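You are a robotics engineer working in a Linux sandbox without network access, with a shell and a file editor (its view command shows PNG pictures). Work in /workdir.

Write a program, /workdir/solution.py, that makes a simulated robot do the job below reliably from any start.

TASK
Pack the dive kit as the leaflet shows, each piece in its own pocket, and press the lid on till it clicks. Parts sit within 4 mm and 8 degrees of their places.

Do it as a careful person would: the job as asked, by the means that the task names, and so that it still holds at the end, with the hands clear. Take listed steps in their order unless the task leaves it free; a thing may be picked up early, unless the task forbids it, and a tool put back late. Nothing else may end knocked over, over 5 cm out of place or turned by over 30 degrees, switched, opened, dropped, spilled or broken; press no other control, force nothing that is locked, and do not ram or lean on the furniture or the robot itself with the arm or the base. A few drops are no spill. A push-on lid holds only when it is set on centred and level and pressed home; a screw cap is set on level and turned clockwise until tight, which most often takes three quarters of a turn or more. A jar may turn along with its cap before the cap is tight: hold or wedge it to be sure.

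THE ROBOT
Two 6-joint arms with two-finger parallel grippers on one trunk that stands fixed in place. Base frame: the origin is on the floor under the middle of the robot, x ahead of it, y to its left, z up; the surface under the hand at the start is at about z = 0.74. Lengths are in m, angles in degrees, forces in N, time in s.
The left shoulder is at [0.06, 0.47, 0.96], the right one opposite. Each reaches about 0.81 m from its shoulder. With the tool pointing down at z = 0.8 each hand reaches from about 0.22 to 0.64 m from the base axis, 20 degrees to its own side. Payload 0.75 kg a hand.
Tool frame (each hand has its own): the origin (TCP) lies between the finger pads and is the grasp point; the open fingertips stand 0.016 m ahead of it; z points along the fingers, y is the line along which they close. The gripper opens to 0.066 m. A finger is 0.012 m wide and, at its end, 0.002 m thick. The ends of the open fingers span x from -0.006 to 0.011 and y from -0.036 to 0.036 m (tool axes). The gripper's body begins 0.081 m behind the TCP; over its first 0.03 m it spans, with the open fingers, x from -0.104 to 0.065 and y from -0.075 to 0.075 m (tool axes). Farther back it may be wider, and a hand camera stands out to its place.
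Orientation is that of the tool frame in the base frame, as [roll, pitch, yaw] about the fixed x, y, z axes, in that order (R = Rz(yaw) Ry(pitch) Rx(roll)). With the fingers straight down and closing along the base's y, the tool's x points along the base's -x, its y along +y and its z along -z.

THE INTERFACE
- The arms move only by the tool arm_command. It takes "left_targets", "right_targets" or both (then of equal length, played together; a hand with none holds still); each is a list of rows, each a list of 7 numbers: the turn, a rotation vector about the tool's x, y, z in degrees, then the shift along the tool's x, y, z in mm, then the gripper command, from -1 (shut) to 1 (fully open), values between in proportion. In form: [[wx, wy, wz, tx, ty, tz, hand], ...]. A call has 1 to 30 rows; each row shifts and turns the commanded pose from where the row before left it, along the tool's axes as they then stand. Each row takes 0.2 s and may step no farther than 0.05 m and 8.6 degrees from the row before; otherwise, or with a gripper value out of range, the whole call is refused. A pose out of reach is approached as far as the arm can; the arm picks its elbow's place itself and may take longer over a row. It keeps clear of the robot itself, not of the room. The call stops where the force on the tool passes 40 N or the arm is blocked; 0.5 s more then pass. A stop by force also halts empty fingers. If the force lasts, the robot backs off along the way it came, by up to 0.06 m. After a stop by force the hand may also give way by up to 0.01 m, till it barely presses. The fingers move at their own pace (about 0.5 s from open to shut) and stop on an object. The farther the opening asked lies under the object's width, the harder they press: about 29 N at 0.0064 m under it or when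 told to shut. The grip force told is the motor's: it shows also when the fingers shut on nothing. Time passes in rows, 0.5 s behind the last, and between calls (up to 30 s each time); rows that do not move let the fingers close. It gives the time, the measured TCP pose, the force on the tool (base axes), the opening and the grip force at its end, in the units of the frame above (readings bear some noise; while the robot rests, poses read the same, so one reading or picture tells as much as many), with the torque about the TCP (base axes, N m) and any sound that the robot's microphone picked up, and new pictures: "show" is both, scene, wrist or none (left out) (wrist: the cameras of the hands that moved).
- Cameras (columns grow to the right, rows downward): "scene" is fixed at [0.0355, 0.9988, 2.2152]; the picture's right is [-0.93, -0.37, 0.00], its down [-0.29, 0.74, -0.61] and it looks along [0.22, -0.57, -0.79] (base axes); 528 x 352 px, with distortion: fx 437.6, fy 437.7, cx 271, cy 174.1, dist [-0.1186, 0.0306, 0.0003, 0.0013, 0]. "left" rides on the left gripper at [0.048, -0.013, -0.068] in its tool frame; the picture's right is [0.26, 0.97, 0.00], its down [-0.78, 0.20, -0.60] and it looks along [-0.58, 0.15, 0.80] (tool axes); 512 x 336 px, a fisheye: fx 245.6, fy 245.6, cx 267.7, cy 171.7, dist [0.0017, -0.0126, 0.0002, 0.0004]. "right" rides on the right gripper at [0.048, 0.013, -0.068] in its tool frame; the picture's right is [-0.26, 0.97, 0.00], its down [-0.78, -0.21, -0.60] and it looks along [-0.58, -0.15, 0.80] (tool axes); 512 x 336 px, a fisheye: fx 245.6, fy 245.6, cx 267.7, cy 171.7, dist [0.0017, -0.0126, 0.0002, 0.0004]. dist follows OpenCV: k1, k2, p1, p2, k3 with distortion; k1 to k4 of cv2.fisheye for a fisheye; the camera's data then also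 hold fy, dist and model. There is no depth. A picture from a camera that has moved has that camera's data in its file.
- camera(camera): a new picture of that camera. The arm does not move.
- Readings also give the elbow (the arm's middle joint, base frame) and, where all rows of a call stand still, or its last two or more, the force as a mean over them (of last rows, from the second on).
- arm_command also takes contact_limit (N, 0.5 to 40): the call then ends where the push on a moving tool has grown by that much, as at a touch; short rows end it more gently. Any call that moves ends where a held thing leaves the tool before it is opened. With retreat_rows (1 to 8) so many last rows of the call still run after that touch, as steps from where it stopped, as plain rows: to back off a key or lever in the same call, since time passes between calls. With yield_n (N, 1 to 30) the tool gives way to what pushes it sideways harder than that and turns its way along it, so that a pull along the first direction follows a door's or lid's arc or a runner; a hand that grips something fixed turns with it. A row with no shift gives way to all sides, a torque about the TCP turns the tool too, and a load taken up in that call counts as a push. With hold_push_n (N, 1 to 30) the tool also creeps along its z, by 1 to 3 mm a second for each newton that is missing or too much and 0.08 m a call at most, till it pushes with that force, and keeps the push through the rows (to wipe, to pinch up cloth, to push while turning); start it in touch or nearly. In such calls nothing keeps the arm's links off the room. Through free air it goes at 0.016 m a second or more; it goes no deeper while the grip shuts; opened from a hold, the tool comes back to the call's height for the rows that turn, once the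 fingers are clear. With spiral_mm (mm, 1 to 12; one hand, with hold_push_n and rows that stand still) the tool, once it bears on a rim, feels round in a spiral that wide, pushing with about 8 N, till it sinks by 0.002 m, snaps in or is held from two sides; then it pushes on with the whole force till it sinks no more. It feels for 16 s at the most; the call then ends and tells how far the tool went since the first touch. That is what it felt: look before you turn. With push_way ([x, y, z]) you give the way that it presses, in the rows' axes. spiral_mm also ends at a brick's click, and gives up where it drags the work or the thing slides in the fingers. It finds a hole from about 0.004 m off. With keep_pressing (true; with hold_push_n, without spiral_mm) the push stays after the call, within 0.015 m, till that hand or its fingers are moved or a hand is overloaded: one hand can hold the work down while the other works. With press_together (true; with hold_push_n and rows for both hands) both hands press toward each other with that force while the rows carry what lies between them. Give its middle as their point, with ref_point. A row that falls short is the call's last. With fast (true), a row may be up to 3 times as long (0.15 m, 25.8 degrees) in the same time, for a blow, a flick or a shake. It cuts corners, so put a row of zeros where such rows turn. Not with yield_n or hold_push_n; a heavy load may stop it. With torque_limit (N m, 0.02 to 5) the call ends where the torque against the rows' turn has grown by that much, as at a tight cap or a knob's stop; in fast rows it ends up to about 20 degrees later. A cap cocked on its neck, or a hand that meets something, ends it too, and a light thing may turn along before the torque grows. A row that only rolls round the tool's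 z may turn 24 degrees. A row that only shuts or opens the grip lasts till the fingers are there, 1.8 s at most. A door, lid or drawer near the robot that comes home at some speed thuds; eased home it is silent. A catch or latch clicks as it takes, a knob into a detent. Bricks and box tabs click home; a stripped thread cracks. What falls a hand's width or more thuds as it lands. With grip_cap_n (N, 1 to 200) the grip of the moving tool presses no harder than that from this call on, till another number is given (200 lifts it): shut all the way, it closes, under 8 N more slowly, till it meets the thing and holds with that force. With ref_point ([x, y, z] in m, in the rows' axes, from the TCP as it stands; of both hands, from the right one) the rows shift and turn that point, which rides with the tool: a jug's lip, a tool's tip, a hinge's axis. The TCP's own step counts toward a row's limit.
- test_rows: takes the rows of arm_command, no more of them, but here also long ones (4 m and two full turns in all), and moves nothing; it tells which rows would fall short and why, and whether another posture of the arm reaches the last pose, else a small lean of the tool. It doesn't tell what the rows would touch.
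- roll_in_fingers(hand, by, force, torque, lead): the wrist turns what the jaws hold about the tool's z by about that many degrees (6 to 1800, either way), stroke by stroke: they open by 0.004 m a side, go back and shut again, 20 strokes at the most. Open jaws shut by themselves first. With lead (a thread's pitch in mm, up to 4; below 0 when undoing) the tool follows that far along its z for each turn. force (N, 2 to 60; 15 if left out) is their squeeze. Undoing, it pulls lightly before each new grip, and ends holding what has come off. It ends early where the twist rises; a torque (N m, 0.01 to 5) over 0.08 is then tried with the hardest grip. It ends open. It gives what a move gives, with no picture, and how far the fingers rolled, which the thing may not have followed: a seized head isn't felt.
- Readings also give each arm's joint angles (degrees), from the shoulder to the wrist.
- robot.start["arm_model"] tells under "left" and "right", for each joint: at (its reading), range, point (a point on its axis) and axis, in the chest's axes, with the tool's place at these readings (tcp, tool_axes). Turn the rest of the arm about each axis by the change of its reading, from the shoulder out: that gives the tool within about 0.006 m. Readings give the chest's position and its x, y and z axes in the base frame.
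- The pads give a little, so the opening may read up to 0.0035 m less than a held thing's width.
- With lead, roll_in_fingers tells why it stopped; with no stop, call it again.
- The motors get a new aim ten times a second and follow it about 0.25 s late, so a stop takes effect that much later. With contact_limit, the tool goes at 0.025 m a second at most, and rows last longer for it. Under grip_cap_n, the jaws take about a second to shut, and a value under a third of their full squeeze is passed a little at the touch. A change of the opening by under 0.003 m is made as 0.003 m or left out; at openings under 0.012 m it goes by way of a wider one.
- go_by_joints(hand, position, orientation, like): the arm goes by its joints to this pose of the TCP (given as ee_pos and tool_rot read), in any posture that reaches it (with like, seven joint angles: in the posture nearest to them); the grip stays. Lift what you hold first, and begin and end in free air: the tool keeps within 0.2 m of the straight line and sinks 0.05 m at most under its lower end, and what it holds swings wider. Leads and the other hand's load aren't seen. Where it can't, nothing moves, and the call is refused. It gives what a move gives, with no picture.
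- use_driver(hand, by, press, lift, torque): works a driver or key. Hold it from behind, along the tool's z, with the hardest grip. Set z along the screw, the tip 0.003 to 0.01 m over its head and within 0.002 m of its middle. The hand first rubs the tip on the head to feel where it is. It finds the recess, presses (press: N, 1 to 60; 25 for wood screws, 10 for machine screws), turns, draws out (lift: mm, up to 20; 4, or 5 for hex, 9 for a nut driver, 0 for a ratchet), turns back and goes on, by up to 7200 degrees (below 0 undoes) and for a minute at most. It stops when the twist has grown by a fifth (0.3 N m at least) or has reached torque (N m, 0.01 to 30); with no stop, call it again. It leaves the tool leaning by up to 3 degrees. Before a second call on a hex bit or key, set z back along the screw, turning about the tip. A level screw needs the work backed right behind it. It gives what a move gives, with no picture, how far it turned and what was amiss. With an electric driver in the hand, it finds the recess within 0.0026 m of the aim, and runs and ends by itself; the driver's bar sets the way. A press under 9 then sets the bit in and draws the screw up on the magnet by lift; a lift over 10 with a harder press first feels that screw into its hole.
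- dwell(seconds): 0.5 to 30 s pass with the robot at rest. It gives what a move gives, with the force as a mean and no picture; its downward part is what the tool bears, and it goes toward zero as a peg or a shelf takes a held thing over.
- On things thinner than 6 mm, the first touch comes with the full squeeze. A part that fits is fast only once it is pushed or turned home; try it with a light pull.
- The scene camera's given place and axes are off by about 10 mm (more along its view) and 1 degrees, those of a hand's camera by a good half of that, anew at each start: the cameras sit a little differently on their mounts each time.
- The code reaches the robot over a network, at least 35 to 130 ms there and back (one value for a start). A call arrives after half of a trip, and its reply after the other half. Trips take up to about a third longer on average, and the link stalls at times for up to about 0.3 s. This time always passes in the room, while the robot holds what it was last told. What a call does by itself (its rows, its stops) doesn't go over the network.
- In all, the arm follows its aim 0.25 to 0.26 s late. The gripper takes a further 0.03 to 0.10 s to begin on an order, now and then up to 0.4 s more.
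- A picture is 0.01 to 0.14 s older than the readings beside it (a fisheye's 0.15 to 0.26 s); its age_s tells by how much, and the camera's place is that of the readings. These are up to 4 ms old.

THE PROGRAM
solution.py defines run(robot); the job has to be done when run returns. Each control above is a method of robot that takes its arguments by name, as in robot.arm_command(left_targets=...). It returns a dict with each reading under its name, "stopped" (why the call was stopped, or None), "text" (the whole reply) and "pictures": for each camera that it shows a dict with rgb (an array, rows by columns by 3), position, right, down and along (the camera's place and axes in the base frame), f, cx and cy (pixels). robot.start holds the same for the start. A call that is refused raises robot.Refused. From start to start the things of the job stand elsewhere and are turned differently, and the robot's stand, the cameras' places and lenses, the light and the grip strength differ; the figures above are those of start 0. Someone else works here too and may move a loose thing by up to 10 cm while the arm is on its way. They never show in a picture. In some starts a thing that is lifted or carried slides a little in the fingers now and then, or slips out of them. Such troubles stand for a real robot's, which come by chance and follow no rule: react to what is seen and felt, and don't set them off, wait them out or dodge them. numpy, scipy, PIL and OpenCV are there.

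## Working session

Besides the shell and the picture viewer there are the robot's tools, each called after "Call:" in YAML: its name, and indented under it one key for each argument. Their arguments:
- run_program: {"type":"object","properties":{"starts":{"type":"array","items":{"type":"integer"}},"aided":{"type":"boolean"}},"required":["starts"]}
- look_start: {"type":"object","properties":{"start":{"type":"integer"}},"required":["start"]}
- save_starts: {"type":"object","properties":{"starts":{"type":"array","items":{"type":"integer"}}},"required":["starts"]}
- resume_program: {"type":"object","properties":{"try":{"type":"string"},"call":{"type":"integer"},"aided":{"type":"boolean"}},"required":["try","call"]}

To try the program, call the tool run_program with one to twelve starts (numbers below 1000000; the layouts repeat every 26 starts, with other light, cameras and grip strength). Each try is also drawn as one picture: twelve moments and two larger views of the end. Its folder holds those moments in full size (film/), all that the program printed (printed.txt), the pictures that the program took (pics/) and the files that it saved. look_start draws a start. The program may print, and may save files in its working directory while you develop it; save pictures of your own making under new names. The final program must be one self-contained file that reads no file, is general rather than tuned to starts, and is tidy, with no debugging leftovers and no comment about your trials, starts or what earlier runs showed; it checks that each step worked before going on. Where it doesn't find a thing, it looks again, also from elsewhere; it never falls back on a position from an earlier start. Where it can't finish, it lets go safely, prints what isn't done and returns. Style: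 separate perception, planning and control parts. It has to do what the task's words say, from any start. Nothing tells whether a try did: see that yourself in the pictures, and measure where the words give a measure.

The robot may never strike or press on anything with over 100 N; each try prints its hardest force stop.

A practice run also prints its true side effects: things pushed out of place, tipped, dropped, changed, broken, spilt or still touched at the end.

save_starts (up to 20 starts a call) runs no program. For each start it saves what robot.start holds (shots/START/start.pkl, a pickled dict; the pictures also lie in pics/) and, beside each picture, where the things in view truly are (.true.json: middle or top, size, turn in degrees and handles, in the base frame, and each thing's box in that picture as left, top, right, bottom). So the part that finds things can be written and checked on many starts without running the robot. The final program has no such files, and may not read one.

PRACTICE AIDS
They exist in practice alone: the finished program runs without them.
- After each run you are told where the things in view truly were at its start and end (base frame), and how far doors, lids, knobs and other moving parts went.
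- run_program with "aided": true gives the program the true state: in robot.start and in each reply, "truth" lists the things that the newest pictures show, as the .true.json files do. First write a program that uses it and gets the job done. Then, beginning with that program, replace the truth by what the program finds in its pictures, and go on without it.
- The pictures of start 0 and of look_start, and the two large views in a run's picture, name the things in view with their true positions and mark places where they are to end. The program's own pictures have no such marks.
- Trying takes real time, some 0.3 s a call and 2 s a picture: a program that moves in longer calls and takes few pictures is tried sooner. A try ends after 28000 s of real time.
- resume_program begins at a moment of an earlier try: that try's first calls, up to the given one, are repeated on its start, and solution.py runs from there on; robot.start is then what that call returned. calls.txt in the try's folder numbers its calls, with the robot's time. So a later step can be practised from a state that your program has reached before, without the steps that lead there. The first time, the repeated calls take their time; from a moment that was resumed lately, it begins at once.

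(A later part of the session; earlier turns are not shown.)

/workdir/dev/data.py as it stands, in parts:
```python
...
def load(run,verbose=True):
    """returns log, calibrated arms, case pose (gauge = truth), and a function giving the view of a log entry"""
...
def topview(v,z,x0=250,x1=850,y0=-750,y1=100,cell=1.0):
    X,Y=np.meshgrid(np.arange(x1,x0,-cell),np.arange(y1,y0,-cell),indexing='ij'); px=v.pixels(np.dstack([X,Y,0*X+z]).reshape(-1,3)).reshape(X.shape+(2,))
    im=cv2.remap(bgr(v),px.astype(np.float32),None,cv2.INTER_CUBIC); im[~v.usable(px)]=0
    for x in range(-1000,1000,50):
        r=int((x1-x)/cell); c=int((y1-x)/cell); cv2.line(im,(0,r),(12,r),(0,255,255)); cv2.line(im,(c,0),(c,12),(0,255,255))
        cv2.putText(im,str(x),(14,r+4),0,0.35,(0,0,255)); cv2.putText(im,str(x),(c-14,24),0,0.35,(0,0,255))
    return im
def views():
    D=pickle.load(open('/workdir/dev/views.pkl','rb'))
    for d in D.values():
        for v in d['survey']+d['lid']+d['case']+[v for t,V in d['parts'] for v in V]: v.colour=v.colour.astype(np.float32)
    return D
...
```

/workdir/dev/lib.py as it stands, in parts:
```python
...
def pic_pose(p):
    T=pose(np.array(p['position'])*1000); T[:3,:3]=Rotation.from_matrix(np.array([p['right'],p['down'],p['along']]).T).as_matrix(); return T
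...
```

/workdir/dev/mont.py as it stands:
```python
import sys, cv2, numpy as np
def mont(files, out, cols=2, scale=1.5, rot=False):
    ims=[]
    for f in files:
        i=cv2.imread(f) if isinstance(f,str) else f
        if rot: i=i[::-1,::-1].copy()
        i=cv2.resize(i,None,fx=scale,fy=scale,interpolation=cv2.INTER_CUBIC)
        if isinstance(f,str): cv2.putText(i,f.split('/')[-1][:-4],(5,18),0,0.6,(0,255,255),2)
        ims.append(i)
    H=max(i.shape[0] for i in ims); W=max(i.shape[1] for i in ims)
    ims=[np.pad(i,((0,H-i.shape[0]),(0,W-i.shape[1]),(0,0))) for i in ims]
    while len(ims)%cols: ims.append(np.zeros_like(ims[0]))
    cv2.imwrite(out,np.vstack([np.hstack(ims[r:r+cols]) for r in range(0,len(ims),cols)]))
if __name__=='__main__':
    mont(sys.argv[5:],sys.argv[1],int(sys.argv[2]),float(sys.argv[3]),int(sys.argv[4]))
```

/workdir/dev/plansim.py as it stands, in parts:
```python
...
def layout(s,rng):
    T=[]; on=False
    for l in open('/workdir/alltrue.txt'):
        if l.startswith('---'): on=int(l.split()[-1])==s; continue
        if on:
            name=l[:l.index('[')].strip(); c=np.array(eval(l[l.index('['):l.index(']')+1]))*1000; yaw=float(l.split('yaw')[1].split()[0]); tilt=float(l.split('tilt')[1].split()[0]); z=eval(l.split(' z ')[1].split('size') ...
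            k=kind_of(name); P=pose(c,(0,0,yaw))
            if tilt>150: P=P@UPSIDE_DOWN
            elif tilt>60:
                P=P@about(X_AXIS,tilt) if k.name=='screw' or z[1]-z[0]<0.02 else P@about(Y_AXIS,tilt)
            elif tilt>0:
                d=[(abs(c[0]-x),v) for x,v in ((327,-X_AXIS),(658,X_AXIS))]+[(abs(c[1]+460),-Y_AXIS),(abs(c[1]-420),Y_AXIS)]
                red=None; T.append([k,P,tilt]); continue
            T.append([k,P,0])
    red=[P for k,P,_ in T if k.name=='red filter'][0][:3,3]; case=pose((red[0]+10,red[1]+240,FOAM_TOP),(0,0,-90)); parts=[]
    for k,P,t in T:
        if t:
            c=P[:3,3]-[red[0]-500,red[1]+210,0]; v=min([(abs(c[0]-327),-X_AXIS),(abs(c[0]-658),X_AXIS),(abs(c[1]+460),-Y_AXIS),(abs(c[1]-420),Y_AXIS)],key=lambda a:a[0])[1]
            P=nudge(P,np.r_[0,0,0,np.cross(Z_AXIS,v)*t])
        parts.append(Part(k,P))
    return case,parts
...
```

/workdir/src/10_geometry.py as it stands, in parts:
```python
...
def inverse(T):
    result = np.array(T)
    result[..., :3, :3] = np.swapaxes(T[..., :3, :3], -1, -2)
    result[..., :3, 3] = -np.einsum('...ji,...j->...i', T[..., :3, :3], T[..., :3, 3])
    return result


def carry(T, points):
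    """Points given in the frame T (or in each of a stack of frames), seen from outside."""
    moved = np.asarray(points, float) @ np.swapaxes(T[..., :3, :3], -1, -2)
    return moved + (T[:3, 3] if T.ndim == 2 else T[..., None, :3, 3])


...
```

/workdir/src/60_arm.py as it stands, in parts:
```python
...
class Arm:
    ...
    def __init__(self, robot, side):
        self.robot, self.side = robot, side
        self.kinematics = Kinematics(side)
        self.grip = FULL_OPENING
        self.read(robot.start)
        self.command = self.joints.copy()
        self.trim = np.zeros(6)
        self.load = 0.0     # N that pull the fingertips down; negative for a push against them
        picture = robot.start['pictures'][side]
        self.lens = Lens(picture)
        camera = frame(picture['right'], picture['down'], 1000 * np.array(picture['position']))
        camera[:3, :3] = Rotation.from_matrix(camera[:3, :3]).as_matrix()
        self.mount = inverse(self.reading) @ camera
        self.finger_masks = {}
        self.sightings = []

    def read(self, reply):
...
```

```bash
cd /workdir && df -h . | tail -1; grep -n "== screw" -A26 runs/013_start0/printed.txt | cut -c1-170 | grep -v "down \["; grep -n "in hand" runs/013_start0/printed.txt | cut -c1-150 | head -34; cat > dev/t18.py <<'E'
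from data import *
log=pickle.load(open('/workdir/runs/013_start0/log.pkl','rb'))
last=None
for i,l in enumerate(log):
    T=[(t['centre'],t['tilt']) for t in l['reply'].get('truth',[]) if 'screw' in t['name'] and t['centre'][1]>-0.2]
    if T and T!=last and i>540: print(i,T); last=T
print(set(x for l in log for x in l['reply']['text'].split('\n') if 'heard' in x))
E
cd dev; python t18.py
```

```text
/dev/vda        252G  2.5G   79G   4% /
235:== screw call 465
236-  seen q0.72 [-0.6 -3.7 12.4] yaw -2.2 tilt 178.7/180
237- leg right cost 11.5 tilt 41 tip [ 0.    0.   16.15]
238-  hover q0.28 [-0.8 -2.1 12.5] yaw -1.8 tilt 178.5/180
240-  closed True [-0.02 -0.12 -1.04 -0.09 -0.03  0.3 ] w 14.9 of 25.0 0.2 [-0.57 -0.2  -1.37 -0.16 -0.17 -0.07]
241-  in hand q0.05 w14.9 shift [-0.8 -0.3 -0.5  0.8  0.1  0.7] truth [-1.7 -2.3 41.9] yaw -1.8 tilt 177.4/180
242-  to False 10.1 [ 364.  -220.   760.6]
243-  in hand q0.28 w14.9 shift [ 0.6 -0.6 -1.8 -3.   2.  -2.6] truth [-116.3  242.    31.4] yaw 60.4 tilt 92.3/90
244-  case q0.00 [0. 0. 0. 0. 0. 0.]
246-  before release [-117.4  244.4    0. ] yaw 52.4 tilt 90.3/90
247-  left q0.00 vs plan [0. 0. 0. 0. 0. 0.] truth [-118.   244.    -0.4] yaw 52.0 tilt 90.0/90 plan-truth [-118.   244.    -0.4] yaw 52.0 tilt 90.0/90
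248- leg right cost 2.3 tilt 60 tip [-0.   0.  14.3]
249-  hover q0.00 [-118.   244.    -0.4] yaw 52.0 tilt 90.0/90
251-  closed True [-0.43  0.16  0.09  0.06 -0.06  0.18] w 14.9 of 25.0 0.1 [-0.43 -0.21  0.19 -0.   -0.13  0.28]
252-  in hand q0.10 w14.9 shift [-0.9  2.2 -0.2  1.1  0.4  0.7] truth [-116.2  245.1   34.5] yaw 50.0 tilt 89.5/90
253-  to True 0.5 [578. -88. 782.]
254-  in hand q0.00 w14.9 shift [ 0.6 -1.2 -0.1 -0.6 -0.3 -0.3] truth [ 93.9 376.   55.5] yaw -82.9 tilt 1.2/90
255-  case q0.93 [ 0.49 -0.03 -0.05 -0.04 -0.01 -0.17]
257-  settled True 6 [-0.29  0.1  -0.33  0.05  0.06 -0.28]
258-     in 2 [ 0.96 -0.08  1.69 -0.25 -0.18  0.16] [2.5 0.3 3.5]
259-     in 6 [ 0.83  0.83  2.41  0.14 -0.31  0.12] [-12.1  -8.1   3.1]
260-     in 9 [ 0.18 -0.51  1.13 -0.13 -0.15  0.18] [-4.6 -2.5  2.6]
261-     in 13 [ 0.43 -0.45  0.6  -0.05 -0.2   0.26] [-3.3 -2.7  3.3]
--
268:== screw call 526
269-  seen q0.84 [ 0.7 -0.3  0.2] yaw -0.1 tilt 89.8/90
270- leg right cost 3.4 tilt 35 tip [-0.    0.   16.15]
271-  hover q0.80 [ 1.1 -0.4  0.1] yaw 0.3 tilt 89.8/90
273-  closed True [-0.83 -0.36 -0.1   0.28  0.35 -0.06] w 23.9 of 25.0 26.0 [-0.61 -0.23  0.12  0.28  0.36  0.14]
274-  in hand q0.60 w23.9 shift [-0.5 -0.2  0.9  1.  -0.3  1.4] truth [ 0.7 -1.1 -0.4] yaw -1.3 tilt 90.0/90
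275-  to True 1.2 [540. -88. 782.]
276-  in hand q0.58 w23.9 shift [ 0.6  0.3 -1.1 -0.8 -0.1 -1.1] truth [0.5 0.1 0.7] yaw 7.3 tilt 1.3/1
277-  case q0.94 [ 0.79  0.44  0.11  0.05  0.02 -0.01]
279-  settled False 8 [-0.72 -0.73 -0.91  0.29  0.12  0.06]
280-     in 2 [ 1.68  0.51  1.9   0.68 -0.51 -0.05] [-12.2  -4.3   4.3]
281-     in 6 [ 1.82  1.02  2.02  0.89 -0.62 -0.13] [-14.2  -6.    3.3]
282-     in 11 [ 2.25  0.89  1.14  0.81 -0.43 -0.34] [-10.9  -4.1   4.6]
283-     in 15 [ 2.45  0.74  0.44  0.72 -0.4  -0.39] [-9.8 -3.9  4.4]
284-     in 19 [ 0.71 -1.09 -3.84 -0.05  0.04 -0.3 ] [-11.   -4.9   7. ]
285-     in 24 [-0.08 -1.77 -7.96 -0.34  0.13 -0.34] [-16.9  -9.1  10.9]
286-STALL
287-  before release [1.  0.2 1.4] yaw 7.2 tilt 0.4/0
288-  left q0.52 vs plan [ 2.4  0.9 -0.4 -0.3  0.5  0. ] truth [ 1.4  0.9 -3.4] yaw -75.0 tilt 0.6/11 plan-truth [-1.  0. -3.] yaw -75.0 tilt 0.0/11
289-== battery call 561
290-  seen q0.50 [0.2 2.  0.7] yaw 0.4 tilt 8.5/0
291- leg right cost 3.5 tilt 49 tip [ 0.  -0.   9.5]
292-  hover q0.74 [1.4 2.2 0.6] yaw 0.4 tilt 9.7/0
294-  closed True [-0.36  0.2  -0.42  0.03  0.21 -0.07] w 31.0 of 32.0 26.4 [-0.86 -0.15 -0.43 -0.06  0.33 -0.11]
8:  in hand q0.80 w57.3 shift [-0.2  0.6  0.1 -1.1 -0.1  0.4] truth [ 1.6 -0.1 -0.4] yaw -0.8 tilt 2.4/1
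10:  in hand q0.90 w57.3 shift [ 1.1 -0.2 -0.8  0.6  1.9 -0.3] truth [0.3 0.  0.9] yaw 0.2 tilt 2.1/2
19:  in hand q0.73 w57.3 shift [ 0.1  0.1 -0.9 -1.6 -0.2  1.2] truth [-0.4  0.2  1.5] yaw -0.4 tilt 0.5/1
21:  in hand q0.77 w57.3 shift [-0.   0.   0.   0.1 -0.1 -0. ] truth [-0.5  0.7  1. ] yaw -0.6 tilt 0.7/2
37:  in hand q0.89 w45.3 shift [-0.3 -0.5 -0.1  0.1 -0.1 -0. ] truth [ 0.9  0.3 -0.3] yaw -0.4 tilt 0.5/0
39:  in hand q0.88 w45.3 shift [ 0.1 -0.  -0.1 -0.1  0.2 -0. ] truth [0.5 0.1 0.6] yaw -0.2 tilt 1.0/1
48:  in hand q0.95 w45.3 shift [ 0.5  0.6 -0.2  0.2 -0.3  0. ] truth [-0.6  0.2  0.8] yaw 0.1 tilt 2.1/1
50:  in hand q0.80 w45.3 shift [ 0.  -0.1  0.1  0.5  0.6  0.2] truth [0.1 0.2 1.1] yaw 0.2 tilt 1.4/1
65:  in hand q0.90 w42.8 shift [-0.1 -0.1  0.2 -0.  -0.1 -0.1] truth [ 1.5 -0.6 -0.6] yaw 0.4 tilt 0.5/1
67:  in hand q0.90 w42.8 shift [ 0.  -0.  -0.   0.2 -0.   0.1] truth [-0.   0.4 -0. ] yaw -0.1 tilt 4.4/4
82:  in hand q0.80 w38.7 shift [-1.  -0.6  0.8 -0.1 -1.6  0.9] truth [ 0.3 -0.9  0.4] yaw 71.7 tilt 21.0/20
84:  in hand q0.75 w38.7 shift [-0.1 -0.1  0.1  0.1 -0.2  1.1] truth [-0.7  0.3 -0.3] yaw 71.7 tilt 0.2/2
100:  in hand q0.89 w14.9 shift [ 0.4  0.2 -0.4 -0.5  0.4 -0.3] truth [-0.2  0.2  1. ] yaw -0.4 tilt 0.6/1
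102:  in hand q0.73 w14.9 shift [-0.1  0.  -0.4  0.1  1.4  0.1] truth [ 0.1 -0.1  1.5] yaw -0.0 tilt 1.5/1
117:  in hand q0.90 w14.9 shift [ 0.  -1.4 -0.1  0.2  0.6 -0.9] truth [ 1.3 -0.3 -0.8] yaw -0.3 tilt 14.2/14
119:  in hand q0.90 w14.9 shift [ 0.2  0.  -0.4 -0.1  0.1  0.2] truth [0.2 0.2 0.7] yaw -0.1 tilt 0.5/1
134:  in hand q0.77 w27.0 shift [-0.4  0.2  0.1  0.1  0.3 -0.3] truth [-0.3  0.1 -0.2] yaw 0.4 tilt 1.2/1
136:  in hand q0.75 w27.0 shift [-0.  -0.  -0.1 -0.4 -0.2 -0.3] truth [-0.5  0.3 -0. ] yaw 0.5 tilt 0.8/1
151:  in hand q0.85 w9.0 shift [ 0.2 -0.5  0.5 -1.1  0.2 -0.1] truth [ 0.1  0.2 -0.1] yaw -0.0 tilt 1.0/1
153:  in hand q0.91 w9.0 shift [ 0.2  0.1 -0.1 -0.  -0.  -0. ] truth [-0.8 -0.1 -0. ] yaw 0.1 tilt 0.4/0
162:  in hand q0.91 w9.0 shift [ 0.3  0.2 -0.1  0.6 -0.1 -0.1] truth [-0.3 -0.7 -0.3] yaw -0.1 tilt 0.5/1
164:  in hand q0.83 w9.0 shift [ 0.3 -0.3 -0.6  0.1 -0.2  0.5] truth [0.4 0.5 1.1] yaw -0.2 tilt 0.6/0
182:  in hand q0.72 w9.0 shift [-0.6  0.4  0.6  0.2  1.3  0.1] truth [ 0.3 -0.2 -0.3] yaw 0.3 tilt 0.5/1
184:  in hand q0.89 w9.0 shift [-0.3 -0.2  0.3  0.1 -0.3 -0. ] truth [-0.3 -0.8  0. ] yaw -0.2 tilt 0.1/0
193:  in hand q0.89 w9.0 shift [ 0.2 -0.1 -0.6 -0.2 -0.3  0. ] truth [-0.3  0.1  0.5] yaw -0.3 tilt 1.1/1
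195:  in hand q0.81 w9.0 shift [-3.3  2.5  3.3 -4.9 -5.6  1.3] truth [ 3.2  2.5 -3.2] yaw -1.6 tilt 7.4/0
210:  in hand q0.91 w9.0 shift [-0.3 -0.1 -0.1 -0.9 -0.5 -0.2] truth [-0.5  0.5  0.3] yaw 0.2 tilt 1.0/1
212:  in hand q0.91 w9.0 shift [-0.2 -0.2  0.1  0.5 -0.3  0.1] truth [-0.9 -0.5  0.4] yaw -0.3 tilt 0.4/0
221:  in hand q0.91 w9.0 shift [ 0.   0.  -0.4 -0.7 -0.5 -0.1] truth [-0.6  0.1  0.9] yaw -0.2 tilt 0.4/1
223:  in hand q0.91 w9.0 shift [ 0.2 -0.2 -0.2  0.8  0.1  0.1] truth [ 0.6 -0.1  0.9] yaw 0.0 tilt 0.9/0
241:  in hand q0.05 w14.9 shift [-0.8 -0.3 -0.5  0.8  0.1  0.7] truth [-1.7 -2.3 41.9] yaw -1.8 tilt 177.4/180
243:  in hand q0.28 w14.9 shift [ 0.6 -0.6 -1.8 -3.   2.  -2.6] truth [-116.3  242.    31.4] yaw 60.4 tilt 92.3/90
252:  in hand q0.10 w14.9 shift [-0.9  2.2 -0.2  1.1  0.4  0.7] truth [-116.2  245.1   34.5] yaw 50.0 tilt 89.5/90
254:  in hand q0.00 w14.9 shift [ 0.6 -1.2 -0.1 -0.6 -0.3 -0.3] truth [ 93.9 376.   55.5] yaw -82.9 tilt 1.2/90
541 [([0.54, -0.089, 0.817], 1)]
542 [([0.539, -0.089, 0.811], 1)]
543 [([0.54, -0.088, 0.811], 1)]
544 [([0.539, -0.088, 0.811], 1)]
545 [([0.542, -0.087, 0.812], 0)]
547 [([0.541, -0.087, 0.812], 0)]
548 [([0.539, -0.087, 0.811], 1)]
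549 [([0.541, -0.087, 0.812], 0)]
551 [([0.539, -0.088, 0.805], 1)]
552 [([0.539, -0.088, 0.801], 1)]
553 [([0.538, -0.088, 0.797], 1)]
554 [([0.538, -0.088, 0.794], 1)]
555 [([0.54, -0.086, 0.793], 0)]
558 [([0.541, -0.088, 0.783], 11)]
set()
```

```bash
cd /workdir && cat > dev/t19.py <<'E'
from data import *
D=views(); ims=[]
for s in (0,13):
    V=D[s]['survey']+D[s]['lid'][:3]; c=D[s]['casepose'][:3,3]; print(c)
    A=np.array([topview(v,742,100,1100,-800,700,1.7) for v in V]).astype(np.float32); A[A.sum(-1)==0]=np.nan
    ims.append(np.nan_to_num(np.nanmedian(A,0)).astype(np.uint8))
cv2.imwrite('/workdir/view/a.png',np.hstack(ims))
E
cd dev; python t19.py 2>/dev/null
```

```text
[510.  30. 788.]
[460. -20. 788.]
```

View /workdir/view/a.png

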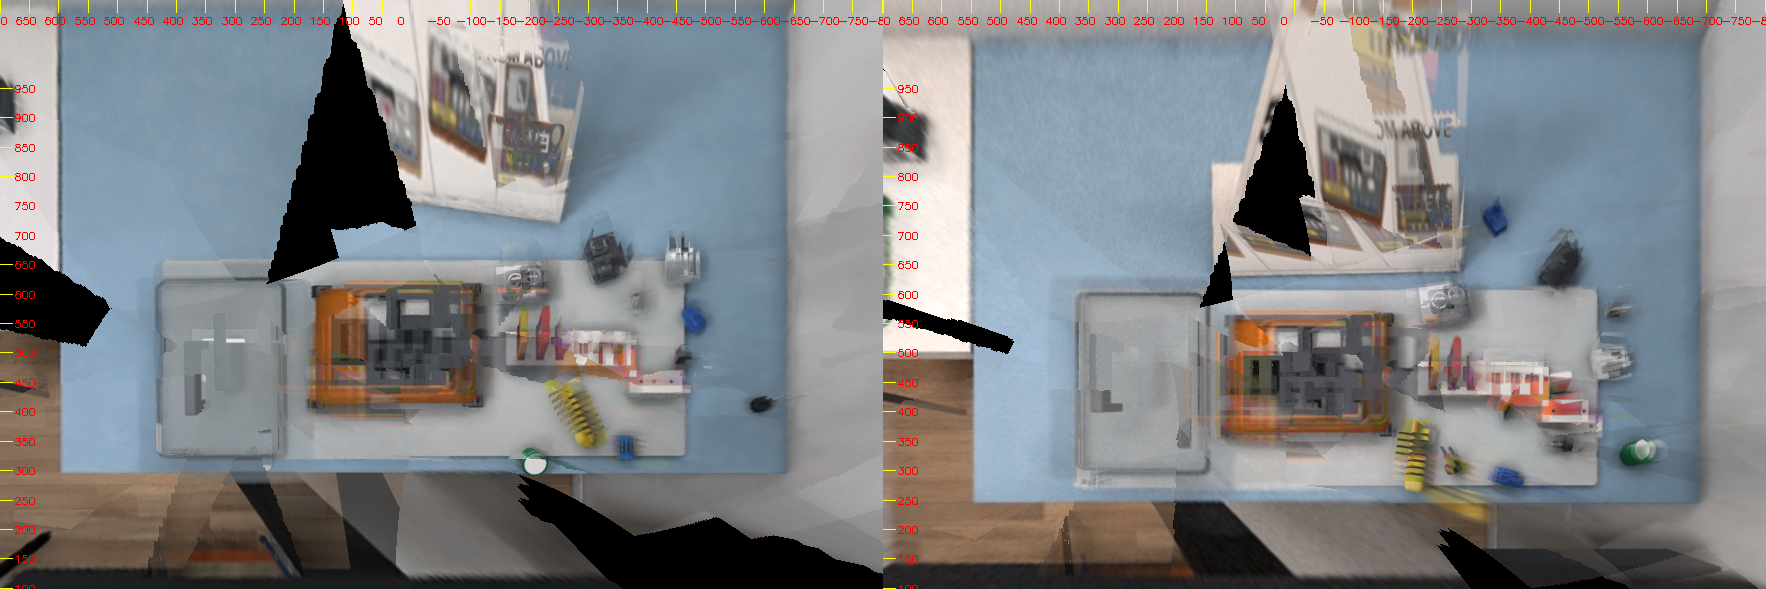

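```bash
cd /workdir && python - <<'E'
import json,glob
from collections import Counter
C=Counter()
for s in range(26):
    names={}
    for f in glob.glob(f'shots/{s}/pics/*.true.json')+glob.glob(f'shots/{s}/*.true.json'):
        d=json.load(open(f)); 
        for t in (d if isinstance(d,list) else d.get('things',[])): names[t['name']]=t
    C.update(names.keys())
    red=names.get('red filter')
    o=[(n,[round(1000*(a-b)) for a,b in zip(t['centre'],red['centre'])],t['yaw']) for n,t in names.items() if any(k in n for k in ('leaf','holder','board','case base','stand','cradle'))] if red else None
    if s<3 or o: print(s,o)
print(C)
E
ls shots/0 shots/0/pics; python - <<'E'
import pickle
log=pickle.load(open('/workdir/runs/015_start9/log.pkl','rb'))
print({t['name']:(t['centre'],t['yaw'],t['size']) for l in log for t in l['reply'].get('truth',[]) if not any(k in t['name'] for k in 'filter battery screw buckle lid housing camera charger float light'.split())})
E
```

```text
0 []
1 []
2 []
16 [('slotted holder', [0, -53, -18], -90.0)]
Counter({'silver housing': 26, 'kit camera': 26, 'twin charger': 26, 'yellow float': 26, 'green dive light': 26, 'blue buckle': 26, 'red filter': 26, 'purple filter': 26, 'orange filter': 26, 'white battery': 26, 'black knob screw': 26, 'clear case lid': 26, 'slotted holder': 1})
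shots/0:
pics
start.pkl

shots/0/pics:
000_left.json
000_left.png
000_left.true.json
000_right.json
000_right.png
000_right.true.json
000_scene.json
000_scene.png
000_scene.true.json
{}
```

```bash
cd /workdir && cat > dev/t20.py <<'E'
from lib import *
import json
ims=[]
for s in range(26):
    st=pickle.load(open(f'/workdir/shots/{s}/start.pkl','rb')); p=st['pictures']['scene']; T=pic_pose(p)
    d=json.load(open(f'/workdir/shots/{s}/pics/000_scene.true.json')); d=d if isinstance(d,list) else d['things']
    txt=open('/workdir/alltrue.txt').read().split('--- start %d\n'%s)[1]; l=[x for x in txt.split('\n') if 'red filter' in x][0]; red=np.array(eval(l[l.index('['):l.index(']')+1]))*1000; c=red+[10,240,0]
    cell=3.0; X,Y=np.meshgrid(np.arange(550,-250,-cell),np.arange(420,-700,-cell),indexing='ij'); P=np.dstack([X+c[0],Y+c[1],0*X+744]).reshape(-1,3)
    K=np.array([[p['f'],0,p['cx']],[0,p['fy'],p['cy']],[0,0,1]]); u=cv2.projectPoints(carry(inverse(T),P),np.zeros(3),np.zeros(3),K,np.array(p['dist']))[0].reshape(X.shape+(2,)).astype(np.float32)
    im=cv2.remap(p['rgb'][...,::-1].copy(),u,None,cv2.INTER_CUBIC)
    for x in (150,200,250): cv2.line(im,(0,int((550-x)/cell)),(400,int((550-x)/cell)),(0,0,255) if x==200 else (0,255,255))
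    for y in (-143,143): cv2.line(im,(int((420-y)/cell),int((550-98)/cell)),(int((420-y)/cell),int((550+98)/cell)),(0,255,0))
    cv2.putText(im,str(s),(4,16),0,0.6,(0,0,255),2); ims.append(im[:220])
ims+=[0*ims[0]]*4
cv2.imwrite('/workdir/view/a.png',np.vstack([np.hstack(ims[i:i+5]) for i in range(0,30,5)]))
E
cd dev; python t20.py
```

```text
(no output)
```

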